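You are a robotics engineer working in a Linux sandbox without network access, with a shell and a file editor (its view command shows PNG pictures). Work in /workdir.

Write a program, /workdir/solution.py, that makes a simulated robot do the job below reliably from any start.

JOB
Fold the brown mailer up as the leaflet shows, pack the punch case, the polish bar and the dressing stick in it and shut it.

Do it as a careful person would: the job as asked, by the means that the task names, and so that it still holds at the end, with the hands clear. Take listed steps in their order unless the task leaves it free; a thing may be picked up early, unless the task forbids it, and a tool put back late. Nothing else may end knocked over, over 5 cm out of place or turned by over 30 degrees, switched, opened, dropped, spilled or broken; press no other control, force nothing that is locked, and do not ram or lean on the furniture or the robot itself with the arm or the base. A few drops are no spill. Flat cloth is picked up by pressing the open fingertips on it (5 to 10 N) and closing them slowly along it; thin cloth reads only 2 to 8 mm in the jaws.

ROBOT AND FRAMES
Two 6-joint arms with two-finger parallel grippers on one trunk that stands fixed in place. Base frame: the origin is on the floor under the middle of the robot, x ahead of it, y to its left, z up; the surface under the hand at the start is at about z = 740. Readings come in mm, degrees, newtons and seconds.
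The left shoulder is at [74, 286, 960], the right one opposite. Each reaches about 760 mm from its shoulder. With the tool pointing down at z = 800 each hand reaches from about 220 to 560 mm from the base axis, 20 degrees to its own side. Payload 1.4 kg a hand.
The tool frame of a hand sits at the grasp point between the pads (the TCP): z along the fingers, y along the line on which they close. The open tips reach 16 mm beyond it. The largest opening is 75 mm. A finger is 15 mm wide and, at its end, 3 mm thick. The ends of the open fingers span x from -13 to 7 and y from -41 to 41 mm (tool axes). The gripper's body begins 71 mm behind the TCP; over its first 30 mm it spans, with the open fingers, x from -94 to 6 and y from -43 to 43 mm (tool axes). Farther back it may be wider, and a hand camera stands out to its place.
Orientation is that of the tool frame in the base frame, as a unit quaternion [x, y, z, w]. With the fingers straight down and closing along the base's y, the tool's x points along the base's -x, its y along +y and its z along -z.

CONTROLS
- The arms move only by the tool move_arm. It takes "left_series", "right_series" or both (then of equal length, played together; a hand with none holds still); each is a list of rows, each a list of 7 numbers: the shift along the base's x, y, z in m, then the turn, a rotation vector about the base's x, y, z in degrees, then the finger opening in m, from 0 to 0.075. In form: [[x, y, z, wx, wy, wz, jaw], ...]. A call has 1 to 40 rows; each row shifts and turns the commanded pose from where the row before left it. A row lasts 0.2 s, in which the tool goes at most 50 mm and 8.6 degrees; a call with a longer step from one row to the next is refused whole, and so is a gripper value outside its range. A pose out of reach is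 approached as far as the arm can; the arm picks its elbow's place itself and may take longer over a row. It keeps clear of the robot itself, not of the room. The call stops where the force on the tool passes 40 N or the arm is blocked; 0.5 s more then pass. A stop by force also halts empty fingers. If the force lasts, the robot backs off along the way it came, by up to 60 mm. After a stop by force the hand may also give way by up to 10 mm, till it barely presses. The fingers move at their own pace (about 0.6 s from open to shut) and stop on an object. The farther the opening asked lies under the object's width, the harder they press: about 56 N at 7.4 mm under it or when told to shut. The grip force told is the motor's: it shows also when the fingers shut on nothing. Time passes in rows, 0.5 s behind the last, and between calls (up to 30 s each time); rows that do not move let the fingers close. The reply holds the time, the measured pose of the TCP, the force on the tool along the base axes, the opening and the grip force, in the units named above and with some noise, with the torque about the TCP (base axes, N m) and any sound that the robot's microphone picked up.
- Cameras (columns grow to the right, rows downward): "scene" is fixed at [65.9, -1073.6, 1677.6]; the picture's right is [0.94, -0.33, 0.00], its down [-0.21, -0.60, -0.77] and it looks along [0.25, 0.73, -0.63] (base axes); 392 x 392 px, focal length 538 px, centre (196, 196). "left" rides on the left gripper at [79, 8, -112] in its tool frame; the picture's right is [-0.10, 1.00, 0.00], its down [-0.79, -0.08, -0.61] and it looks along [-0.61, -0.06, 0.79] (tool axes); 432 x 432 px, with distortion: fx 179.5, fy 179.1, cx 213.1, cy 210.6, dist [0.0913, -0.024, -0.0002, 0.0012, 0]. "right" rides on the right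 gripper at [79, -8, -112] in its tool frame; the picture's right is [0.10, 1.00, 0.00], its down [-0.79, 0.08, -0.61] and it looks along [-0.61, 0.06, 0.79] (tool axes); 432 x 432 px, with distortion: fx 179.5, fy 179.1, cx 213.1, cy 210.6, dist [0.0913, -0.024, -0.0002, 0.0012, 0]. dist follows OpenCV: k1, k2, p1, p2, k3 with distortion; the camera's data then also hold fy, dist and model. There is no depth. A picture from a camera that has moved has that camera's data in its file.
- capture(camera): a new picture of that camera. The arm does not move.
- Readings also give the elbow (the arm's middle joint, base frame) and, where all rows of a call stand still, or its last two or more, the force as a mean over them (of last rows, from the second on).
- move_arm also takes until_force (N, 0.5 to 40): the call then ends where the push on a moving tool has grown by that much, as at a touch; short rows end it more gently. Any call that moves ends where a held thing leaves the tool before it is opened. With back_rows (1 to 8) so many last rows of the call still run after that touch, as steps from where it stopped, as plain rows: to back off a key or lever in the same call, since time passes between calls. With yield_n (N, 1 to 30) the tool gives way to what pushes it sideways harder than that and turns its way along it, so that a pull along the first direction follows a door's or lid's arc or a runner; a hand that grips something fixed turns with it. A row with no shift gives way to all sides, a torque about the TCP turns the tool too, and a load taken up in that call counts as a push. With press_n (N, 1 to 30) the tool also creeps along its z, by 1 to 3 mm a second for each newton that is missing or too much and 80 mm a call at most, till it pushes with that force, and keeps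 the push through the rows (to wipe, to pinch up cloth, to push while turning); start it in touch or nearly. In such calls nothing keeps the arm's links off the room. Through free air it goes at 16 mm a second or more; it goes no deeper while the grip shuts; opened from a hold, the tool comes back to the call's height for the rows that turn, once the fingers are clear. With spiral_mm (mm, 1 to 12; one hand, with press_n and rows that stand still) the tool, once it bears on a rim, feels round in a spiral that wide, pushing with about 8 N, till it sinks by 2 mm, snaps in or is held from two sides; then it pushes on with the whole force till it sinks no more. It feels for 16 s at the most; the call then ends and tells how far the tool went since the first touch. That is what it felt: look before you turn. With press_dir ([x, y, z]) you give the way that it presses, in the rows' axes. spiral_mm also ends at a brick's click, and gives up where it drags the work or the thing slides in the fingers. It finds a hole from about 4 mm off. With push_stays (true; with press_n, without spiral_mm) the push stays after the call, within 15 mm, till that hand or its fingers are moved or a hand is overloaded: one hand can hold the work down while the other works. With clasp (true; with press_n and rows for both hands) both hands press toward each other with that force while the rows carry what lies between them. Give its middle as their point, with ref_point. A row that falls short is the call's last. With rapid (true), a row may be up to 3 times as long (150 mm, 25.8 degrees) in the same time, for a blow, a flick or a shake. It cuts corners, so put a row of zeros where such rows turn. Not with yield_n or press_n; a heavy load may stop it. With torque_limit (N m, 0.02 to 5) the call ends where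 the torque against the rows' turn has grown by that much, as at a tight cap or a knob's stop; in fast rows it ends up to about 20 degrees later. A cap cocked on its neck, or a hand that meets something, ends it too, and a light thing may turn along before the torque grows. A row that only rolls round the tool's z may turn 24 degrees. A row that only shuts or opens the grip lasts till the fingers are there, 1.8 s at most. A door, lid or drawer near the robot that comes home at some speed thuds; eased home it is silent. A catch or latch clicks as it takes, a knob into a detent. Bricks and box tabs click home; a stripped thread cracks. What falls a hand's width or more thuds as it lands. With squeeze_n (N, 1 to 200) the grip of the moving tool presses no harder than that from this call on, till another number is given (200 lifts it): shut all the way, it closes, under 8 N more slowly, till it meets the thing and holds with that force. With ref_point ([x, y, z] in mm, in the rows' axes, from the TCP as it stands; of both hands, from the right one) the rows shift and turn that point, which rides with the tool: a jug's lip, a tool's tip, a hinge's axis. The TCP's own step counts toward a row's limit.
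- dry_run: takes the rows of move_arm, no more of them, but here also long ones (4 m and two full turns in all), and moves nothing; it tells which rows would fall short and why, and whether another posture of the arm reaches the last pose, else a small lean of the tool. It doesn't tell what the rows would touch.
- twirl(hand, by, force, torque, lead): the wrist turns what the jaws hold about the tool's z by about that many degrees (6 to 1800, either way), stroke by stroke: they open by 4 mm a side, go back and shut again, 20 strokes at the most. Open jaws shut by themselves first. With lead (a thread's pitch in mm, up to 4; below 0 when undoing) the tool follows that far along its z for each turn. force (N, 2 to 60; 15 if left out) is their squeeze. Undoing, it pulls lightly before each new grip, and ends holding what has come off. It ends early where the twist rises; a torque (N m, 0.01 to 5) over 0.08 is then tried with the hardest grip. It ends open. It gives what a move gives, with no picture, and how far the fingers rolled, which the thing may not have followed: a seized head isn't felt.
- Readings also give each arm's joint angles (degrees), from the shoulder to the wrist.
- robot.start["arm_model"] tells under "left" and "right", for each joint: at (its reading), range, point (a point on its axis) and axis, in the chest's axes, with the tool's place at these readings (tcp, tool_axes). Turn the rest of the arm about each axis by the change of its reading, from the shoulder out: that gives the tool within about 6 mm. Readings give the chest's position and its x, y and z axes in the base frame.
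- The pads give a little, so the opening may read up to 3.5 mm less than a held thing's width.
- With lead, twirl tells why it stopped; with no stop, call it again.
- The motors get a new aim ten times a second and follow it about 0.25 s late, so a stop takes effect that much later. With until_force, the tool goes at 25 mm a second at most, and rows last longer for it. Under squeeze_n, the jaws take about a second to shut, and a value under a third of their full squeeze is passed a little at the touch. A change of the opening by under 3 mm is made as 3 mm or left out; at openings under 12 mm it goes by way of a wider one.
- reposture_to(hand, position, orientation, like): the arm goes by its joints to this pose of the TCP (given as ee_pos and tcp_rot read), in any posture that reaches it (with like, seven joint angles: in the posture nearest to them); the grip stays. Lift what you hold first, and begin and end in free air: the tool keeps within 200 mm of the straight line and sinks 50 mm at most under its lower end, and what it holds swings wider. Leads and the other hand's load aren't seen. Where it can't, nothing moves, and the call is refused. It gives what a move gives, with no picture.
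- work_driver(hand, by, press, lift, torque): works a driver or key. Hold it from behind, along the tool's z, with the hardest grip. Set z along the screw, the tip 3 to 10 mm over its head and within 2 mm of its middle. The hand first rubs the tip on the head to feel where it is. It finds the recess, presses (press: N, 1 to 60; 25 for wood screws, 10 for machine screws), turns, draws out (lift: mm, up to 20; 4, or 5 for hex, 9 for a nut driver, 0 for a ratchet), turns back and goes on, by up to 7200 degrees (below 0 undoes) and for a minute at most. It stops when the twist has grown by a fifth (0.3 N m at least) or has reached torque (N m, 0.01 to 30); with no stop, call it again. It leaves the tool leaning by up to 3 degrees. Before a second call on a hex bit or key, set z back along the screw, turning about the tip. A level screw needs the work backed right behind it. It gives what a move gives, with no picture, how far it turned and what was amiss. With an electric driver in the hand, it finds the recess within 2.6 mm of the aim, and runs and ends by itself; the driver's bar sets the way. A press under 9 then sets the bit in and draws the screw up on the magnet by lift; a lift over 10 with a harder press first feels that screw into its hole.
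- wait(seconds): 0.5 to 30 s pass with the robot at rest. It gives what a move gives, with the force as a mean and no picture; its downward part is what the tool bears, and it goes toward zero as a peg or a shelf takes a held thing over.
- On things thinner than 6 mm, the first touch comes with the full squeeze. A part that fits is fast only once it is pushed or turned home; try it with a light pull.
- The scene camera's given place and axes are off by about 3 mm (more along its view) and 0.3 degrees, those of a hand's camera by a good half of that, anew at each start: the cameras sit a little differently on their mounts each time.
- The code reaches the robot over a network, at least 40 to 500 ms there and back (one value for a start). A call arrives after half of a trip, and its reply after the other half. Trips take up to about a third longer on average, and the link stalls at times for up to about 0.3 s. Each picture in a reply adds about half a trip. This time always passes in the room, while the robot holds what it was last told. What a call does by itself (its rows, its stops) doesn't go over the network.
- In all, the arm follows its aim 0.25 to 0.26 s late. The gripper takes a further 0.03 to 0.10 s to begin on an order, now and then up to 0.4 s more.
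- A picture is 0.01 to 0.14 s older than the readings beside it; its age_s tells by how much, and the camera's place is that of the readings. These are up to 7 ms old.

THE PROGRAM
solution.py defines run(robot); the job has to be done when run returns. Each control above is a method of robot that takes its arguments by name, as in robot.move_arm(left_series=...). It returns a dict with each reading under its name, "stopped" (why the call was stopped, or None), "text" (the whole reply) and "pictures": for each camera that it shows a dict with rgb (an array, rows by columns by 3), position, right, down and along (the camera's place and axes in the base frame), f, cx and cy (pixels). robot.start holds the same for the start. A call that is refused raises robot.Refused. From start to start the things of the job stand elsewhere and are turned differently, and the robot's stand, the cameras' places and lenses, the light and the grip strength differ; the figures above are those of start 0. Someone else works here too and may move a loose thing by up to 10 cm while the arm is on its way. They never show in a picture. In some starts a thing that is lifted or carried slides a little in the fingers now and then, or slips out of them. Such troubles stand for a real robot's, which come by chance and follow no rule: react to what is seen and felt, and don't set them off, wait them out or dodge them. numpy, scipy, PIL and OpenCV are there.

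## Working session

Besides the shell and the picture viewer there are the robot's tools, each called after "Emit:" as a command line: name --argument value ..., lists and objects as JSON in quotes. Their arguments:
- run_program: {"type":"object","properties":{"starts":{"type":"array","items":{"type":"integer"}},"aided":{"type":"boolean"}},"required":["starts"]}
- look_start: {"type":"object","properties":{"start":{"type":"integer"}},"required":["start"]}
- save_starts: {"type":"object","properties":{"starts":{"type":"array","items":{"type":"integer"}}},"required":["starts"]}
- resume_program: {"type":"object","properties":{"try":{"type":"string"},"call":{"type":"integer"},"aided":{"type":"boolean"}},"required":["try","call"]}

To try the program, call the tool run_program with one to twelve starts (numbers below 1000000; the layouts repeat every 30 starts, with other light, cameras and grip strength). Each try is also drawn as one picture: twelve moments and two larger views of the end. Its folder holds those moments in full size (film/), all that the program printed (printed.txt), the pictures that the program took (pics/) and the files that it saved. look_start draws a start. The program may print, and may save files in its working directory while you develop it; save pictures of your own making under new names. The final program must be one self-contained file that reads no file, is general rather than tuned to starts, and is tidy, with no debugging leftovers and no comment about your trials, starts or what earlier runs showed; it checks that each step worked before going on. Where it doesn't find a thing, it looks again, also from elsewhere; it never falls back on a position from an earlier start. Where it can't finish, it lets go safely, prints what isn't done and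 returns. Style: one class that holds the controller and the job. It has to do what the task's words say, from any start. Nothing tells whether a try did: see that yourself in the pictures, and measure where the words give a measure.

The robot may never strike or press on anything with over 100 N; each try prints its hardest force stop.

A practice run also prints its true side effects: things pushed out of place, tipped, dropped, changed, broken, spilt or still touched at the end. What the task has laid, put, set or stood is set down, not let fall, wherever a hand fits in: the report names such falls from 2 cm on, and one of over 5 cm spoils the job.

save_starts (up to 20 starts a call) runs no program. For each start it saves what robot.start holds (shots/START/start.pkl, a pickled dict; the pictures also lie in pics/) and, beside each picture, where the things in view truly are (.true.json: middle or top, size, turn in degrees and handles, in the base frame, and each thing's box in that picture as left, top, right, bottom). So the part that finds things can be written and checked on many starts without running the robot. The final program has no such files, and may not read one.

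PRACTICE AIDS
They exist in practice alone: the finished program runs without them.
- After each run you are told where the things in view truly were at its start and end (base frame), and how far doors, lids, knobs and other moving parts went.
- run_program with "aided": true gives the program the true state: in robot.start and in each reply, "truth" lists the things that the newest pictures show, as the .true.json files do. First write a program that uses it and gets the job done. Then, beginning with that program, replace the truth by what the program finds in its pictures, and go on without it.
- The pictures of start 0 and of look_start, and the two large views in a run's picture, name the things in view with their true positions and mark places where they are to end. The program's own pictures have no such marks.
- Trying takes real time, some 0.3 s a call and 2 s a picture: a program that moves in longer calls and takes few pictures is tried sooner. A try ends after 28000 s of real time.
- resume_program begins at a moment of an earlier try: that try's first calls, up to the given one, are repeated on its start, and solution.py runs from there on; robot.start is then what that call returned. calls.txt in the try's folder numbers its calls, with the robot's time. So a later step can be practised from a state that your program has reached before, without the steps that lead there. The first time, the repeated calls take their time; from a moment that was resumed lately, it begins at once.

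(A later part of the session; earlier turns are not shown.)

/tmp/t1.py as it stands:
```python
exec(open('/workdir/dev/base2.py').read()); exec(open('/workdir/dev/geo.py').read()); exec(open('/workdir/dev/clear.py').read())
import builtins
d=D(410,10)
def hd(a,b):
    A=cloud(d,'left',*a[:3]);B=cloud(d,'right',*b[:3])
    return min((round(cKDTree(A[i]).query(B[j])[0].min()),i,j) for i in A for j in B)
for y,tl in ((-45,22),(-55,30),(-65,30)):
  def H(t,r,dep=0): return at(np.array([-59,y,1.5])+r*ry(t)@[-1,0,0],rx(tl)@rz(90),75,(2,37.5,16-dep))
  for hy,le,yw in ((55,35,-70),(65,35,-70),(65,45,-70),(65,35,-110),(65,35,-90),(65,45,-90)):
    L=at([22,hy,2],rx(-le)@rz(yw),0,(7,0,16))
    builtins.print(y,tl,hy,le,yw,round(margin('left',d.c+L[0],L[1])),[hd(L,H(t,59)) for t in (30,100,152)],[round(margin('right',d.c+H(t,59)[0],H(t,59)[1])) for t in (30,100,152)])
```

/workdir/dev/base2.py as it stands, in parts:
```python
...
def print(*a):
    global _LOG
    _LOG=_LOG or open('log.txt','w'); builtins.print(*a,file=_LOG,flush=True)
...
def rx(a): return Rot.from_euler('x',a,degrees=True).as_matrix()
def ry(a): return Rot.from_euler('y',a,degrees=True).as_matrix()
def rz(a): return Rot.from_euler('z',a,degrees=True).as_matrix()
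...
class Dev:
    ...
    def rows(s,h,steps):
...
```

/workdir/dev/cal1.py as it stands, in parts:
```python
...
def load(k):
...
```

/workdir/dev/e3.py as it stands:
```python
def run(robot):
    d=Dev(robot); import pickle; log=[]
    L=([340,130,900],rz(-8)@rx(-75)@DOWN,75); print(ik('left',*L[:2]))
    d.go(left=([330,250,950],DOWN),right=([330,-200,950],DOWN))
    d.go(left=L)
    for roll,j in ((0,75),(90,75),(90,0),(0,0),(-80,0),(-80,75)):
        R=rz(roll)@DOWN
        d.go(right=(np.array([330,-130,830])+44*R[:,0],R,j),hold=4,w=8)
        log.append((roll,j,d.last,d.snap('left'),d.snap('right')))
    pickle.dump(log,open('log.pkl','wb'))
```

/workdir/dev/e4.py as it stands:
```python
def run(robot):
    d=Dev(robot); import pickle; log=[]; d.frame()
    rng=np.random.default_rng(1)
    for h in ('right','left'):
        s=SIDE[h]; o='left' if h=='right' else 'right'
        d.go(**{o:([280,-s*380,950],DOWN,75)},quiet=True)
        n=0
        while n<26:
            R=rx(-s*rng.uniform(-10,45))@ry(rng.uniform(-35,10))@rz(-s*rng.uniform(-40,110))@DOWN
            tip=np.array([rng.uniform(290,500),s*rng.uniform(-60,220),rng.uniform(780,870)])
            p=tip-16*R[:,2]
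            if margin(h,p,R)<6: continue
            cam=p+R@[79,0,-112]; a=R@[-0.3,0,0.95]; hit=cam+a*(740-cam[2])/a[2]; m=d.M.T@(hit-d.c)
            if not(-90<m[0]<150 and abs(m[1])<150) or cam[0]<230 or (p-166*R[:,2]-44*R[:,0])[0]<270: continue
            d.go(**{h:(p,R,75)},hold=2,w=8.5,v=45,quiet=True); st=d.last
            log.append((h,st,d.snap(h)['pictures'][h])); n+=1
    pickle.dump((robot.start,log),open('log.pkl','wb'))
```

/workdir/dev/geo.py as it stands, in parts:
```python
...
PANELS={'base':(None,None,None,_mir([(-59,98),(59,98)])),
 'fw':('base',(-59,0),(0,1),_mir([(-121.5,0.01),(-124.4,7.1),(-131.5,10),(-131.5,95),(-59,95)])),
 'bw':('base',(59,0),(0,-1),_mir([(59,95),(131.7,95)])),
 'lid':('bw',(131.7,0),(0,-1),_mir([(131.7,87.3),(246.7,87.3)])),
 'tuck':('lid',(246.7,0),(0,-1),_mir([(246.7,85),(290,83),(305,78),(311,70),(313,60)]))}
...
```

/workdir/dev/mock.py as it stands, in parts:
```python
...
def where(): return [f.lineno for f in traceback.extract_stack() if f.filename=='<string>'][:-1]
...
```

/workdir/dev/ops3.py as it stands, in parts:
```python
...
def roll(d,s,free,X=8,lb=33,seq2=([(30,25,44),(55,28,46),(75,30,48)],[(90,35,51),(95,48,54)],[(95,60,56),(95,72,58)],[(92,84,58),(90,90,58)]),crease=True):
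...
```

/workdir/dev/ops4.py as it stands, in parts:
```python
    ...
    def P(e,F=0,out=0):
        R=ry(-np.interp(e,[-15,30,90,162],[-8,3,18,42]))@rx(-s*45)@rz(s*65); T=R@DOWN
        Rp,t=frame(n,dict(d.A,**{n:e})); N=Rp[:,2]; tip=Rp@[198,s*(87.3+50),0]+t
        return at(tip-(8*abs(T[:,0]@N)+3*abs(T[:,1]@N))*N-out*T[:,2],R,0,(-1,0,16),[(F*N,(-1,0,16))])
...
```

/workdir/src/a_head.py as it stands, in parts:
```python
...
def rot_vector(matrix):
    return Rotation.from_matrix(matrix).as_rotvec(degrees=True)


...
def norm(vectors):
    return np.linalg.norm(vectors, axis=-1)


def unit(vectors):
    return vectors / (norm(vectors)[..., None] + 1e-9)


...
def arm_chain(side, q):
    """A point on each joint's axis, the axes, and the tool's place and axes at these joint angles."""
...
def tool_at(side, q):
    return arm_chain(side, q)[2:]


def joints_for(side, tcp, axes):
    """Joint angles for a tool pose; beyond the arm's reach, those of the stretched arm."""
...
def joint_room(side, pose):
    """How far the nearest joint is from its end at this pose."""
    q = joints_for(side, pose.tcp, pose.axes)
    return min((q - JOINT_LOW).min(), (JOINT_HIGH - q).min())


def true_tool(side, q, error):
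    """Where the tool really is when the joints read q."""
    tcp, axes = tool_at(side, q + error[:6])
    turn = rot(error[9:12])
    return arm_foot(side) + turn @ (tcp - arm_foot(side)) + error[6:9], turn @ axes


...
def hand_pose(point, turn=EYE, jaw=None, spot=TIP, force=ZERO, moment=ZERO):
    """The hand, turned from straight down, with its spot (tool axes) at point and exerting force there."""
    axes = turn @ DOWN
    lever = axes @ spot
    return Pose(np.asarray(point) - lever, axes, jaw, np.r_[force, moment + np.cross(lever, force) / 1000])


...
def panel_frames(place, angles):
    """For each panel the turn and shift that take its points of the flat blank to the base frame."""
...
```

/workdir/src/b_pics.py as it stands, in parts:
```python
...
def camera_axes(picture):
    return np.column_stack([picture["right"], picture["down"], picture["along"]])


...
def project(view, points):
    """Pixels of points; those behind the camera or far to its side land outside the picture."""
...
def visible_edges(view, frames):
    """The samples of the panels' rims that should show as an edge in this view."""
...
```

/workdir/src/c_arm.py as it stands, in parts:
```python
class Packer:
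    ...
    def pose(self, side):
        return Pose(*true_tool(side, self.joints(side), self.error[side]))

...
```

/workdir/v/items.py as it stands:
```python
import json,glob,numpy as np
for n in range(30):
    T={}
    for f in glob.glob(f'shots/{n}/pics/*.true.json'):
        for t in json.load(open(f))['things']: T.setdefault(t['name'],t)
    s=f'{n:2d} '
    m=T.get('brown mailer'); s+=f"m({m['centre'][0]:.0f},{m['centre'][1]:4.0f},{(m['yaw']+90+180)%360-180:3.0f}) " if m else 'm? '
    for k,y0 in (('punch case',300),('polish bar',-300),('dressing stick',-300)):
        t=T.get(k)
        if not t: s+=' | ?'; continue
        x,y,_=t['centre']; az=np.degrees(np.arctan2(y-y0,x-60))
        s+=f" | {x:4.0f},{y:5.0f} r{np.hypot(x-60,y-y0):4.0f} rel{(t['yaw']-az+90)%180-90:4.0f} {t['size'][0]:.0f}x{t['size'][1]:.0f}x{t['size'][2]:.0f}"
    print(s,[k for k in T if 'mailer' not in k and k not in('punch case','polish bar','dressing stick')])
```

```bash
cd /workdir; cat v/t1.py; python3 v/items.py | cut -c1-220; ls -la --time-style=full-iso runs | tail -15 | cut -c30-100
```

```text
import pickle,time,json,glob
exec(open('src/a_head.py').read()+open('src/b_pics.py').read())
np.set_printoptions(precision=1,suppress=True,linewidth=200)
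FLAT=dict.fromkeys(CREASES,0)
for n in range(0,30):
    st=pickle.load(open(f'shots/{n}/start.pkl','rb')); T={}
    for f in glob.glob(f'shots/{n}/pics/*.true.json'):
        for t in json.load(open(f))['things']: T.setdefault(t['name'],t)
    m=T['brown mailer']; tr=np.array([*m['centre'][:2],(m['yaw']+270)%360-180]); s=f'{n} '
    t=time.time()
    for cam,p in st['pictures'].items():
        v=make_view(p,p['position'],camera_axes(p)); pl,sc=search_place([v],(340,0,0),FLAT,200,50)
        v2,H,k=fit_camera(v,pl); s+=f'| {cam[0]} {pl-tr} {sc:.2f} n{k} '
    print(s,round(time.time()-t,1))
 0 m(332,  -8, 21)  |  407,  297 r 347 rel  33 125x42x17 |  504, -263 r 446 rel  86 110x36x17 |  567, -447 r 528 rel  62 100x25x17 []
 1 m(345, 160,-12)  |  586,  430 r 542 rel  23 125x42x17 |  291, -225 r 243 rel -67 110x36x17 |  383, -233 r 330 rel  75 100x25x17 []
 2 m(352, -17,-26)  |  459,  291 r 399 rel   8 125x42x17 |  301, -379 r 254 rel  88 110x36x17 |  567, -321 r 507 rel -71 100x25x17 []
 3 m(311, -48, 21)  |  560,  315 r 500 rel -89 125x42x17 |  402, -346 r 345 rel  14 110x36x17 |  614, -324 r 555 rel -31 100x25x17 []
 4 m(308, -28,-21)  |  444,  386 r 394 rel -10 125x42x17 |  355, -327 r 296 rel -18 110x36x17 |  588, -296 r 528 rel  45 100x25x17 []
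 5 m(363, -21, -8)  |  575,  272 r 516 rel  54 125x42x17 |  536, -316 r 476 rel  87 110x36x17 |  380, -357 r 325 rel   7 100x25x17 []
 6 m(295, -35, -8)  |  487,  224 r 434 rel  34 125x42x17 |  475, -287 r 415 rel   1 110x36x17 |  346, -411 r 307 rel  38 100x25x17 []
 7 m(411, -13, 28)  |  592,  372 r 537 rel -81 125x42x17 |  364, -326 r 305 rel  83 110x36x17 |  617, -187 r 568 rel -61 100x25x17 []
 8 m(284,  53, 14)  |  452,  375 r 399 rel  24 125x42x17 |  436, -319 r 376 rel  -3 110x36x17 |  493, -217 r 441 rel  -5 100x25x17 []
 9 m(335,  39, 18)  |  531,  349 r 474 rel -40 125x42x17 |  551, -201 r 501 rel -84 110x36x17 |  329, -304 r 269 rel  14 100x25x17 []
10 m(312, -49, 11)  |  455,  396 r 406 rel  77 125x42x17 |  376, -361 r 322 rel   4 110x36x17 |  474, -239 r 418 rel  90 100x25x17 []
11 m(298,  42,-21)  |  414,  377 r 362 rel -17 125x42x17 |  336, -337 r 278 rel  20 110x36x17 |  482, -302 r 422 rel  52 100x25x17 []
12 m(291,  63, -4)  |  478,  337 r 420 rel  70 125x42x17 |  231, -309 r 171 rel -81 110x36x17 |  413, -183 r 372 rel -35 100x25x17 []
13 m(325,  58, 27)  |  437,  341 r 379 rel -54 125x42x17 |  485, -182 r 441 rel  38 110x36x17 |  390, -254 r 333 rel -90 100x25x17 ['scrap tray', 'new grindstone']
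14 m(306,  80,-14)  |  398,  389 r 350 rel  75 125x42x17 |  517, -153 r 480 rel  -9 110x36x17 |  453, -345 r 396 rel -20 100x25x17 []
15 m(276,  70, -1)  |  366,  441 r 337 rel   7 125x42x17 |  592, -110 r 565 rel  80 110x36x17 |  388, -251 r 332 rel  27 100x25x17 []
16 m(328, -41,  1)  |  639,  319 r 579 rel -70 125x42x17 |  652, -299 r 592 rel -80 110x36x17 |  476, -246 r 419 rel -63 100x25x17 []
17 m(416,   8,  7)  |  541,  405 r 492 rel  -8 125x42x17 |  422, -309 r 362 rel -24 110x36x17 |  629, -231 r 573 rel  88 100x25x17 []
18 m(293,  83,-14)  |  486,  291 r 426 rel  27 125x42x17 |  556, -172 r 512 rel  14 110x36x17 |  358, -248 r 303 rel  29 100x25x17 []
19 m(307,  64,-16)  |  495,  399 r 446 rel -10 125x42x17 |  509, -232 r 454 rel  -6 110x36x17 |  550, -365 r 494 rel -11 100x25x17 ['scrap tray', 'new grindstone']
20 m(243,-102,  4)  |  418,  185 r 376 rel -75 125x42x17 |  504, -272 r 445 rel   6 110x36x17 |  561, -359 r 504 rel  11 100x25x17 []
21 m(263, -93, 17)  |  405,  252 r 348 rel -39 125x42x17 |  245, -363 r 195 rel -72 110x36x17 |  537, -259 r 479 rel -34 100x25x17 []
22 m(303, -13,-31)  |  572,  206 r 521 rel -25 125x42x17 |  372, -398 r 327 rel -33 110x36x17 |  599, -302 r 539 rel -78 100x25x17 []
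23 m(328,  20, 14)  |  575,  348 r 517 rel -57 125x42x17 |  562, -131 r 530 rel -13 110x36x17 |  358, -294 r 298 rel  29 100x25x17 []
24 m(322,   2,  4)  |  534,  263 r 475 rel -26 125x42x17 |  317, -302 r 257 rel -27 110x36x17 |  496, -345 r 438 rel   5 100x25x17 []
25 m(303, -76, 15)  |  492,  243 r 436 rel -37 125x42x17 |  370, -390 r 323 rel -49 110x36x17 |  581, -337 r 522 rel -20 100x25x17 []
26 m(368,  44, 27)  |  513,  342 r 455 rel  78 125x42x17 |  341, -277 r 282 rel  -7 110x36x17 |  335, -358 r 281 rel   8 100x25x17 []
27 m(372,  45,  1)  |  620,  321 r 560 rel -89 125x42x17 |  560, -230 r 505 rel -39 110x36x17 |  361, -315 r 301 rel  -3 100x25x17 []
28 m(327, -48, -8)  |  501,  198 r 453 rel  52 125x42x17 |  474, -317 r 414 rel -86 110x36x17 |  374, -473 r 359 rel   3 100x25x17 []
29 m(402,  20,-11)  |  317,  350 r 262 rel  46 125x42x17 |  510, -376 r 456 rel  -8 110x36x17 |  513, -213 r 461 rel  61 100x25x17 []
6 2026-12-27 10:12:42.864314673 +0000 057_start27
6 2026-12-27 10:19:13.752297119 +0000 058_start27
6 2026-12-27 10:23:31.676285536 +0000 059_start27
6 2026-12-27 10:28:27.752272239 +0000 060_start27
6 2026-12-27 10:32:12.816262132 +0000 061_start27
6 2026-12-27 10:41:36.040236838 +0000 062_start27
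6 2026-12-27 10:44:42.744228453 +0000 063_start27
6 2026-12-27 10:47:39.720220505 +0000 064_start27
6 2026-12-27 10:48:22.444218587 +0000 065_start27
6 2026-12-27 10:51:16.888210753 +0000 066_start27
6 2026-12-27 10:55:59.768198049 +0000 067_start27
6 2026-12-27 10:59:17.160189184 +0000 068_start27
6 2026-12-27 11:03:21.364178217 +0000 069_start27
6 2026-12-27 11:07:21.344167440 +0000 070_start27
6 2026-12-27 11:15:00.024146841 +0000 071_start27
```

```bash
cd /workdir; cat mont.py | head -30; python3 mont.py 013_start27 right k=5 s=0.5 n=10 2>&1 | tail -2; grep -n "" dev/e3.py dev/e4.py | cut -c1-250
```

```text
import sys,glob,cv2,numpy as np
# mont.py run cam [cols scale crop(x0,y0,x1,y1) first last]
run=sorted(glob.glob(f'runs/{sys.argv[1]}*'))[-1]; cam=sys.argv[2]
kw=dict(a.split('=') for a in sys.argv[3:])
fs=sorted(glob.glob(f'{run}/pics/*_{cam}.png')) if cam!='film' else sorted(glob.glob(f'{run}/film/*.png'))
if 'n' in kw:
    ns=set(int(x) for x in kw['n'].split(',')); fs=[f for f in fs if int(f.split('/')[-1].split('_')[0]) in ns]
if 'r' in kw:
    a,b=map(int,kw['r'].split(',')); fs=[f for f in fs if a<=int(f.split('/')[-1].split('_')[0])<=b]
if 'last' in kw: fs=fs[-int(kw['last']):]
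ims=[]
for f in fs:
    im=cv2.imread(f)
    if 'left' in f or 'right' in f: im=im[::-1,::-1].copy()
    if cam=='*': im=cv2.resize(im,(432,432))
    if 'c' in kw: x0,y0,x1,y1=map(int,kw['c'].split(',')); im=im[y0:y1,x0:x1]
    s=float(kw.get('s',1)); im=cv2.resize(im,None,fx=s,fy=s,interpolation=cv2.INTER_CUBIC if s>1 else cv2.INTER_AREA)
    cv2.putText(im,f.split('/')[-1][:-4],(3,14),0,0.5,(0,255,255),1); ims.append(im)
k=int(kw.get('k',4))
while len(ims)%k: ims.append(0*ims[0])
out=np.vstack([np.hstack(ims[i:i+k]) for i in range(0,len(ims),k)]); cv2.imwrite(kw.get('o','v/a.png'),out); print(run,out.shape)
           ~~~~~~~~~~~~~~~^^^^^^^^^^^^^^^^^^^^^^^^^^^^^^^^^^^^^^^
ValueError: need at least one array to concatenate
dev/e3.py:1:def run(robot):
dev/e3.py:2:    d=Dev(robot); import pickle; log=[]
dev/e3.py:3:    L=([340,130,900],rz(-8)@rx(-75)@DOWN,75); print(ik('left',*L[:2]))
dev/e3.py:4:    d.go(left=([330,250,950],DOWN),right=([330,-200,950],DOWN))
dev/e3.py:5:    d.go(left=L)
dev/e3.py:6:    for roll,j in ((0,75),(90,75),(90,0),(0,0),(-80,0),(-80,75)):
dev/e3.py:7:        R=rz(roll)@DOWN
dev/e3.py:8:        d.go(right=(np.array([330,-130,830])+44*R[:,0],R,j),hold=4,w=8)
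dev/e3.py:9:        log.append((roll,j,d.last,d.snap('left'),d.snap('right')))
dev/e3.py:10:    pickle.dump(log,open('log.pkl','wb'))
dev/e4.py:1:def run(robot):
dev/e4.py:2:    d=Dev(robot); import pickle; log=[]; d.frame()
dev/e4.py:3:    rng=np.random.default_rng(1)
dev/e4.py:4:    for h in ('right','left'):
dev/e4.py:5:        s=SIDE[h]; o='left' if h=='right' else 'right'
dev/e4.py:6:        d.go(**{o:([280,-s*380,950],DOWN,75)},quiet=True)
dev/e4.py:7:        n=0
dev/e4.py:8:        while n<26:
dev/e4.py:9:            R=rx(-s*rng.uniform(-10,45))@ry(rng.uniform(-35,10))@rz(-s*rng.uniform(-40,110))@DOWN
dev/e4.py:10:            tip=np.array([rng.uniform(290,500),s*rng.uniform(-60,220),rng.uniform(780,870)])
dev/e4.py:11:            p=tip-16*R[:,2]
dev/e4.py:12:            if margin(h,p,R)<6: continue
dev/e4.py:13:            cam=p+R@[79,0,-112]; a=R@[-0.3,0,0.95]; hit=cam+a*(740-cam[2])/a[2]; m=d.M.T@(hit-d.c)
dev/e4.py:14:            if not(-90<m[0]<150 and abs(m[1])<150) or cam[0]<230 or (p-166*R[:,2]-44*R[:,0])[0]<270: continue
dev/e4.py:15:            d.go(**{h:(p,R,75)},hold=2,w=8.5,v=45,quiet=True); st=d.last
dev/e4.py:16:            log.append((h,st,d.snap(h)['pictures'][h])); n+=1
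dev/e4.py:17:    pickle.dump((robot.start,log),open('log.pkl','wb'))
```

View /workdir/shots/20/pics/000_scene.png

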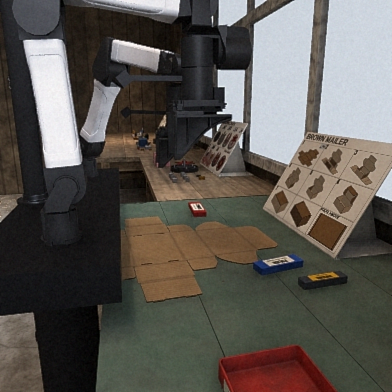

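```bash
cd /workdir; mkdir -p dv; cat > dv/lib.py <<'E'
import pickle,sys,time,json,glob,os
SRC=''.join(open(f).read()+'\n' for f in sorted(glob.glob('/workdir/src/*.py')))
open('/tmp/all.py','w').write(SRC)
exec(compile(SRC,'/tmp/all.py','exec'))
np.set_printoptions(precision=1,suppress=True,linewidth=200)
from scipy.spatial import cKDTree
def box(x,y,z,d=6):
    g=[np.linspace(a,b,max(2,int(abs(b-a)/d)+1)) for a,b in (x,y,z)]; P=np.stack(np.meshgrid(*g,indexing='ij'),-1); m=np.ones(P.shape[:3],bool); m[1:-1,1:-1,1:-1]=0; return P[m]
import functools
@functools.lru_cache(None)
def hand_parts(j,s):
    parts={}; f=[]
    for z in np.arange(16,-61,-3.):
        x0=np.interp(z,[-60,-55,-42,16],[-72,-70,-55,-9]); t=np.interp(z,[-60,0,16],[21,5,3])
        for x in np.linspace(x0,6.5,int((6.5-x0)/4)+2):
            for sg in (1,-1): f+=[(x,sg*j/2,z),(x,sg*(j/2+t),z)]
    parts['finger']=np.array(f); w=max(43,j/2+22)
    parts['rack']=np.r_[box((-94,-70),(-w,w),(-71,-60)),box((-94,6),(-43,43),(-88,-71))]
    a=np.radians(np.arange(0,360,15)); parts['cyl']=np.array([(-44+28*np.cos(b),28*np.sin(b),z) for b in a for z in np.arange(-200,-88,8.)])
    parts['cam']=np.r_[box((66,92),(8*s-13,8*s+13),(-133,-107)),box((-16,70),(8*s-5,8*s+5),(-125,-115))]
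    return parts
def wrist_cloud(s,q):
    pts,ax,tcp,R=arm_chain(s,q); out=[]; a=np.radians(np.arange(0,360,30))
    def tube(p0,p1,r):
        d=unit(p1-p0); u=unit(np.cross(d,[0.3,0.5,0.8])); v=np.cross(d,u); t=np.linspace(0,1,int(norm(p1-p0)/10)+2)
        return ((p0+(p1-p0)*t[:,None])[:,None]+r*(np.cos(a)[:,None]*u+np.sin(a)[:,None]*v)).reshape(-1,3)
    W=pts[4]
    return np.vstack([tube(W+(pts[3]-W)*0.4,W+(pts[3]-W)*1.4,32),tube(pts[3],pts[2],30),tube(W,W+85*ax[4]*s,30)])
def cloud(s,pose):
    parts={k:v@pose.axes.T+pose.tcp for k,v in hand_parts(int(pose.jaw or 0),s).items()}
    parts['arm']=wrist_cloud(s,joints_for(s,pose.tcp,pose.axes)); return parts
def pdist(P,name,frames):
    R,t=frames[name]; L=(P-t)@R; a=PANELS[name].outline
    L=L[(abs(L[:,2])<25)&(L[:,:2]>a.min(0)-25).all(1)&(L[:,:2]<a.max(0)+25).all(1)]
    if not len(L): return 99
    b=np.roll(a,-1,0); e=b-a
    w=L[:,None,:2]-a; u=np.clip((w*e).sum(-1)/(e*e).sum(-1),0,1); de=np.linalg.norm(w-u[...,None]*e,axis=-1).min(1)
    cr=((a[:,1]>L[:,None,1])!=(b[:,1]>L[:,None,1]))&(L[:,None,0]<a[:,0]+(L[:,None,1]-a[:,1])*e[:,0]/np.where(e[:,1]==0,1e-9,e[:,1]))
    return np.hypot(np.where(cr.sum(1)%2==1,0,de),np.maximum(abs(L[:,2]-1.5)-1.5,0)).min()
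def body_gap(P):
    B=P[(abs(P[:,1])<260)&(P[:,2]<900)]
    return B[:,0].min()-180 if len(B) else 99
def hands_gap(C): return cKDTree(np.vstack(list(C[1].values()))).query(np.vstack(list(C[-1].values())))[0].min()
def short(n): return n if isinstance(n,str) else 'lr'[n[1]<0]+'.'+n[0].replace(' ','_')
def layout(n):
    T={}
    for f in glob.glob(f'/workdir/shots/{n}/pics/*.true.json'):
        for t in json.load(open(f))['things']: T.setdefault(t['name'],t)
    m=T['brown mailer']; return np.array([*m['centre'][:2],(m['yaw']+270)%360-180]),T
def start_of(n): return pickle.load(open(f'/workdir/shots/{n}/start.pkl','rb'))
FLAT=dict.fromkeys(CREASES,0.0)
E
cat > v/t2.py <<'E'
exec(open('/workdir/dv/lib.py').read())
for n in range(30):
    st=start_of(n); pl,T=layout(n)
    print(n,st['left_ee_pos'],st['right_ee_pos'],st['pictures']['scene']['position'].round(),[(k,t['centre'],t.get('size'),t.get('yaw')) for k,t in T.items() if 'mailer' not in k and k not in PACKS][:3])
s,log=pickle.load(open('runs/013_start27/log.pkl','rb'))
ims=[p['rgb'] for h,r,p in log if h=='right'][:6]
cv2.imwrite('v/a.png',cv2.resize(np.vstack([np.hstack(ims[:3]),np.hstack(ims[3:])])[...,::-1],None,fx=.7,fy=.7))
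E
python3 v/t2.py | cut -c1-260
```

```text
0 [268.8, 54.4, 989.6] [336.1, -206.3, 951.4] [   66. -1074.  1678.] []
1 [315.7, 234.7, 999.0] [266.6, -58.3, 951.2] [ -15.  763. 1340.] []
2 [268.1, 49.2, 951.6] [341.7, -197.8, 951.5] [ 232.  576. 1480.] []
3 [268.4, 50.4, 951.8] [340.8, -199.5, 974.5] [ 139. -751. 1441.] []
4 [313.7, 112.0, 978.2] [322.2, -226.9, 993.2] [ 191.  735. 1478.] []
5 [319.8, 98.5, 951.3] [278.8, -184.1, 1018.5] [ 179.  935. 1687.] []
6 [272.6, 26.0, 951.8] [293.6, -263.1, 1003.4] [ 140. -800. 1389.] []
7 [318.3, 102.4, 952.1] [351.1, -223.5, 996.9] [ 348.  735. 1455.] []
8 [357.6, 167.5, 951.2] [316.3, -104.2, 951.5] [ 127. -658. 1431.] []
9 [359.6, 162.4, 951.3] [314.5, -108.8, 951.5] [  40. 1354. 1843.] []
10 [265.0, 62.9, 986.5] [350.1, -182.0, 951.1] [  15.  694. 1445.] []
11 [307.3, 127.4, 951.6] [308.0, -129.8, 951.8] [ 224.  730. 1440.] []
12 [292.2, 158.4, 982.2] [313.5, -116.9, 991.1] [ 122.  978. 1650.] []
13 [256.5, 97.0, 1015.0] [270.3, -456.6, 975.6] [ 354.  765. 1358.] [('scrap tray', [395.0, -470.0, 755.0], [130.0, 120.0, 30.0], -88.0), ('new grindstone', [415.0, -660.0, 821.0], [56.0, 56.0, 25.0], -90.0)]
14 [334.4, 210.6, 981.2] [260.8, -83.9, 1011.8] [ -63.  880. 1749.] []
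15 [282.5, 177.7, 1020.0] [259.2, -83.7, 1007.2] [  13.  744. 1408.] []
16 [310.3, 120.7, 951.5] [358.7, -164.7, 951.5] [  92.  744. 1405.] []
17 [309.7, 122.4, 951.7] [375.7, -206.9, 951.1] [ 304.  592. 1568.] []
18 [288.9, 167.9, 989.1] [323.7, -85.2, 951.4] [ 131.  604. 1499.] []
19 [311.8, 129.7, 992.6] [263.3, -465.2, 1018.0] [-374. -771. 2214.] [('scrap tray', [395.0, -470.0, 755.0], [130.0, 120.0, 30.0], -88.0), ('new grindstone', [415.0, -660.0, 821.0], [56.0, 56.0, 25.0], -90.0)]
20 [274.1, -3.9, 952.4] [272.8, -284.4, 1014.9] [ 171. -938. 1096.] []
21 [271.2, 36.0, 952.2] [290.4, -266.8, 951.4] [ 250.  692. 1324.] []
22 [270.4, 42.0, 951.8] [280.2, -181.7, 1020.1] [ -20. -757. 1342.] []
23 [295.5, 154.8, 973.0] [316.8, -102.8, 951.6] [ 205.  736. 1480.] []
24 [263.2, 70.8, 995.6] [321.4, -229.5, 951.7] [  84.  945. 1598.] []
25 [273.4, 16.1, 973.9] [286.0, -271.6, 983.9] [ 234.  567. 1528.] []
26 [271.8, 447.5, 985.4] [357.7, -165.3, 951.5] [  -2. 1012. 1710.] []
27 [307.4, 127.7, 999.5] [379.5, -220.9, 951.1] [  90.  768. 1365.] []
28 [272.3, 26.4, 952.0] [312.1, -240.8, 982.0] [ 230.  577. 1448.] []
29 [317.9, 90.7, 951.3] [306.4, -129.8, 999.4] [ 289.  736. 1487.] []
```

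View /workdir/v/a.png

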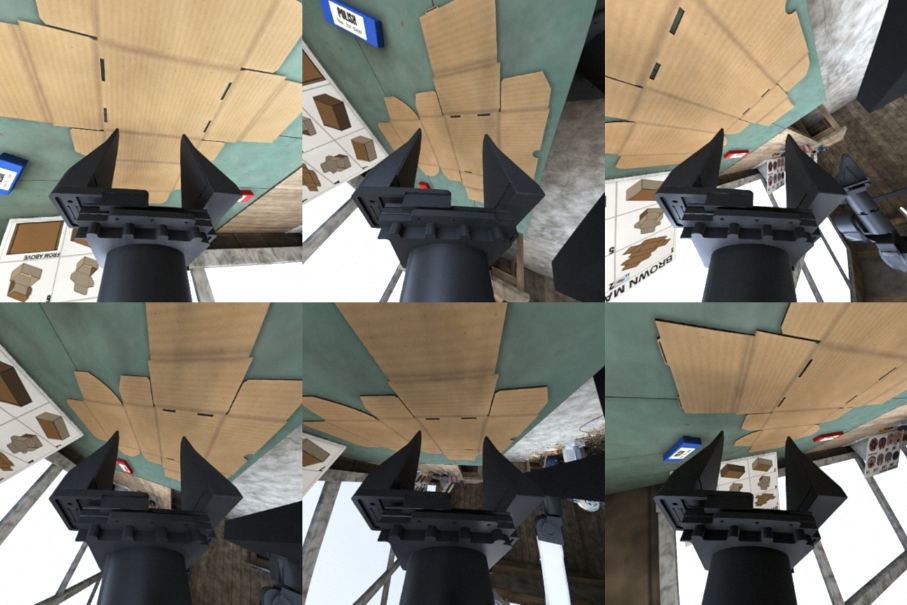

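```bash
cd /workdir; cat > v/calsel.py <<'E'
exec(open('/workdir/dv/lib.py').read())
st=start_of(27); pic=st['pictures']['right']; s=-1
R0=Rotation.from_quat(st['right_tcp_rot']).as_matrix(); p0=np.array(st['right_ee_pos'])
mount=R0.T@(pic['position']-p0); caxes=R0.T@camera_axes(pic)
dark=cv2.dilate((pic['rgb'].max(2)<70).astype(np.uint8),np.ones((15,15))); dark[:170]=0; dark[270:]=1
blank=np.zeros((432,432),np.float32)
def pose_of(c,s): x,y,z,back,out,yaw=c; return hand_pose((x,y*s,z),ry(-back)@rx(-s*out)@rz(s*yaw),75)
def cam(q,e):
    tcp,ax=true_tool(s,q,e); return tcp+ax@(mount+e[12:15]),ax@rot(e[15:])@caxes
def jac(q):
    a,A=cam(q,np.zeros(18)); J=np.zeros((6,21))
    for i in range(18):
        e=np.zeros(18); e[i]=.01; b,B=cam(q,e); J[:,i]=np.r_[b-a,rot_vector(B@A.T)]/.01
    return a,A,J
LAY=[layout(n)[0]*m for n,m in ((20,(1,1,1)),(1,(1,1,1)),(7,(1,1,1)),(24,(1,1,1)),(22,(1,-1,-1)),(21,(1,-1,-1)))]
def info(c):
    P=pose_of(c,s); q=joints_for(s,P.tcp,P.axes); eye,A,J=jac(q); out=[]
    for pl in LAY:
        v=View(pic,eye,A,blank,blank,blank,blank); E=visible_edges(v,panel_frames(pl,FLAT)); px=project(v,E.points)
        ok=E.open&(dark[px[:,1].astype(int),px[:,0].astype(int)]==0)&(E.points[:,0]>170); pts=E.points[ok]; px=px[ok]; N=E.normals[ok]
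        pull=np.stack([((project(v,pts+d)-px)*N).sum(1) for d in EYE],1); rows=np.c_[pull,np.radians(np.cross(pts-eye,pull))]
        H=rows.T@rows/0.7**2+np.diag([1e-4]*6)
        if ok.sum()<50: H=np.diag([1e-4]*6)
        C=np.linalg.inv(H)+0.12**2*J[:,:6]@J[:,:6].T+np.diag([.3]*3+[.03]*3)**2
        K=J.copy(); K[0,18]=K[1,19]=-1; K[:3,20]=-np.radians(np.cross(UP,eye-[*pl[:2],740])); K[5,20]=-1
        out.append(K.T@np.linalg.solve(C,K))
    return np.array(out)
def valid(c):
    P=pose_of(c,s)
    if joint_room(s,P)<8: return False
    A=np.vstack(list(cloud(s,P).values()))
    return A[:,2].min()>790 and body_gap(A)>50 and (A[:,1]*s).min()>35 and A[A[:,2]<1000][:,0].max()<580
rng=np.random.default_rng(0); cands=[]
while len(cands)<350:
    c=[rng.choice(np.arange(280,530,20)),rng.choice(np.arange(60,300,20)),rng.choice([800,820,860,900,940]),rng.choice(np.arange(-10,45,10)),rng.choice(np.arange(-10,75,10)),rng.choice(np.arange(-130,90,20))]
    if valid(c): cands.append(c)
I=np.array([info(c) for c in cands])
work=[(290,30,742,0,0,90),(410,150,742,-10,0,-90),(380,40,742,23,4,0),(350,180,742,10,30,0),(400,95,760,34,0,0),(450,60,970,0,55,0),(330,140,770,10,25,55),(450,300,745,0,0,-45)]
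W=[]
for c in work:
    P=pose_of(c,s); q=joints_for(s,P.tcp,P.axes); f=lambda e:(lambda t,a:np.r_[t+a@TIP,rot_vector(a@P.axes.T)*0.6])(*true_tool(s,q,e))
    J=np.zeros((6,21)); J[:,:18]=np.stack([(f(e*.01)-f(e*0))/.01 for e in np.eye(18)],1); J[0,18]=J[1,19]=-1; J[:3,20]=-np.radians(np.cross(UP,P.tcp-[330,0,740])); J[5,20]=-.6; W.append(J)
W=np.array(W); H0=np.diag(np.r_[ARM_ERROR,8,8,1]**-2.0); G=np.einsum('wij,wik->jk',W,W)/len(W)
cost=lambda H:np.sqrt(np.einsum('...jk,jk->...',np.linalg.inv(H),G))
sel=[]
for k in range(12):
    sel.append(cost(H0+I[sel].sum(0)+I).mean(1).argmin()); print(k,cands[sel[-1]],cost(H0+I[sel].sum(0)).round(2).tolist())
for it in range(2):
    for k in range(12):
        rest=sel[:k]+sel[k+1:]; c=cost(H0+I[rest].sum(0)+I).mean(1); c[rest]=99; sel[k]=c.argmin()
print([tuple(map(int,cands[i])) for i in sel],cost(H0+I[sel].sum(0)).round(2).tolist())
C=np.linalg.inv(H0+I[sel].sum(0)[3]); print([np.sqrt(np.diag(w@C@w.T)).round(1) for w in W]); print(np.sqrt(np.diag(C)).round(2).tolist())
pickle.dump([cands[i] for i in sel],open('v/calsel.pkl','wb'))
E
time python3 v/calsel.py | sed 's/np.int64//g'
```

```text
0 [(440), (100), (800), (10), (30), (-70)] [5.47, 4.82, 4.81, 4.75, 4.75, 4.85]
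1 [(420), (240), (900), (10), (60), (50)] [3.51, 3.53, 3.23, 3.15, 3.16, 3.39]
2 [(400), (100), (820), (40), (10), (30)] [2.51, 2.4, 2.1, 1.92, 1.95, 2.26]
3 [(380), (60), (820), (20), (60), (-90)] [2.24, 2.1, 1.82, 1.62, 1.62, 1.91]
4 [(280), (200), (940), (30), (0), (-130)] [2.03, 1.92, 1.56, 1.33, 1.36, 1.71]
5 [(420), (160), (860), (-10), (10), (10)] [1.87, 1.82, 1.39, 1.15, 1.22, 1.59]
6 [(360), (220), (860), (30), (70), (-50)] [1.76, 1.77, 1.29, 1.05, 1.12, 1.53]
7 [(300), (60), (900), (-10), (70), (30)] [1.71, 1.7, 1.24, 0.97, 1.03, 1.45]
8 [(400), (200), (820), (-10), (-10), (30)] [1.65, 1.7, 1.19, 0.9, 0.96, 1.41]
9 [(280), (200), (940), (30), (0), (-130)] [1.62, 1.67, 1.15, 0.85, 0.91, 1.37]
10 [(320), (160), (860), (30), (70), (-30)] [1.6, 1.65, 1.11, 0.81, 0.88, 1.34]
11 [(420), (160), (820), (-10), (10), (-50)] [1.58, 1.62, 1.09, 0.78, 0.84, 1.32]
[(380, 80, 820, 40, 40, -90), (400, 280, 860, 40, 70, 30), (400, 100, 820, 40, 10, 30), (340, 240, 800, -10, 40, 70), (340, 160, 900, 20, 0, -130), (280, 160, 940, 10, -10, 10), (380, 120, 820, 10, 60, -110), (300, 60, 900, -10, 70, 30), (400, 200, 820, -10, -10, 30), (280, 200, 940, 30, 0, -130), (320, 160, 860, 30, 70, -30), (420, 160, 820, -10, 10, -50)] [1.56, 1.61, 1.07, 0.76, 0.81, 1.31]
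[array([0.4, 0.5, 0.4, 0. , 0. , 0.1]), array([0.4, 0.4, 0.4, 0. , 0. , 0.1]), array([0.4, 0.5, 0.5, 0.1, 0. , 0.1]), array([0.4, 0.4, 0.4, 0. , 0.1, 0.1]), array([0.4, 0.5, 0.4, 0.1, 0. , 0.1]), array([0.4, 0.4, 0.5, 0. , 0.1, 0.1]), array([0.4, 0.4, 0.4, 0. , 0.1, 0.1]), array([0.4, 0.4, 0.5, 0. , 0. , 0.1])]
[0.44, 0.18, 0.13, 0.13, 0.08, 0.21, 4.91, 4.88, 0.7, 0.07, 0.12, 0.44, 0.25, 0.48, 0.42, 0.05, 0.05, 0.19, 5.14, 5.06, 0.54]
real	0m10.070s
user	0m10.103s
sys	0m0.124s
```

```bash
cd /workdir; df -h . | tail -1; cat > v/calord.py <<'E'
exec(open('/workdir/dv/lib.py').read())
import itertools
C=[(380,100,820,40,40,-90),(400,280,860,40,70,30),(400,100,820,40,10,30),(340,240,810,-10,40,70),(340,160,900,20,0,-120),(300,160,940,10,-10,10),(380,120,820,10,60,-110),(300,80,900,-10,70,30),(400,200,820,-10,-10,30),(320,160,860,30,70,-30),(420,160,820,-10,10,-50),(400,300,950,0,0,-90),(370,190,930,8,35,0)]
def pose_of(c,s): x,y,z,back,out,yaw=c; return hand_pose((x,y*s,z),ry(-back)@rx(-s*out)@rz(s*yaw),75)
Q=[joints_for(1,*pose_of(c,1)[:2]) for c in C]
for c,q in zip(C,Q): print(c,q,round(joint_room(1,pose_of(c,1))))
n=len(C); D=np.zeros((n,n)); M={}
for i in range(n):
    for j in range(i):
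        w=np.full(4,999.)
        for u in np.linspace(0,1,9):
            A=np.vstack(list(cloud(1,Pose(*tool_at(1,Q[i]+u*(Q[j]-Q[i])),75)).values()))
            w=np.minimum(w,[A[:,2].min()-785,body_gap(A)-40,A[:,1].min()-35,590-A[A[:,2]<1000][:,0].max()])
        D[i,j]=D[j,i]=abs(Q[i]-Q[j]).max()+1000*(w.min()<0); M[i,j]=M[j,i]=w
rng=np.random.default_rng(0); best=None
L=lambda o:D[o[:-1],o[1:]].sum()
for t in range(30):
    o=np.r_[n-1,rng.permutation(n-1),n-1]
    for it in range(4000):
        a,b=sorted(rng.integers(1,n,2)); p=o.copy(); p[a:b+1]=o[a:b+1][::-1]
        if L(p)<=L(o): o=p
    if best is None or L(o)<L(best): best=o
print(L(best),[C[i] for i in best]); print([M[a,b].min().round() for a,b in zip(best,best[1:])])
E
python3 v/calord.py | sed 's/np.float64//g'
```

```text
/dev/vda        252G  2.2G   79G   3% /
(380, 100, 820, 40, 40, -90) [ 28.6  10.9 156.  -38.5  70.8 -67.2] 19
(400, 280, 860, 40, 70, 30) [-24.9  49.8  91.8  75.3  19.1 -50.2] 13
(400, 100, 820, 40, 10, 30) [ 29.9  11.8 138.6 -10.4  99.5  52.8] 36
(340, 240, 810, -10, 40, 70) [-15.7  37.2 112.9  51.8  54.3  50.9] 36
(340, 160, 900, 20, 0, -120) [ 41.9  -2.2 126.5  40.6 103.2 -79.9] 38
(300, 160, 940, 10, -10, 10) [ 33.3   5.4 103.8  68.1 103.8  43.8] 20
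(380, 120, 820, 10, 60, -110) [  8.5  18.6 137.8   0.1  32.5 -94.3] 24
(300, 80, 900, -10, 70, 30) [  8.3  21.2 134.6  11.4  20.2  54.2] 18
(400, 200, 820, -10, -10, 30) [15.1 43.4 80.1 68.7 97.1 45. ] 19
(320, 160, 860, 30, 70, -30) [ -5.5  12.  143.1   9.7  17.9 -45.5] 16
(420, 160, 820, -10, 10, -50) [ 18.6  45.7  74.9  65.7  77.3 -31.3] 22
(400, 300, 950, 0, 0, -90) [  7.2  15.5  90.1  74.4  90.  -82.8] 14
(370, 190, 930, 8, 35, 0) [  0.9  12.2 105.5  53.6  55.1   1.1] 34
768.6500344178345 [(370, 190, 930, 8, 35, 0), (300, 80, 900, -10, 70, 30), (340, 240, 810, -10, 40, 70), (400, 200, 820, -10, -10, 30), (300, 160, 940, 10, -10, 10), (400, 100, 820, 40, 10, 30), (380, 100, 820, 40, 40, -90), (340, 160, 900, 20, 0, -120), (400, 300, 950, 0, 0, -90), (380, 120, 820, 10, 60, -110), (320, 160, 860, 30, 70, -30), (400, 280, 860, 40, 70, 30), (420, 160, 820, -10, 10, -50), (370, 190, 930, 8, 35, 0)]
[(32.0), (15.0), (10.0), (25.0), (11.0), (1.0), (5.0), (10.0), (11.0), (11.0), (24.0), (5.0), (21.0)]
```

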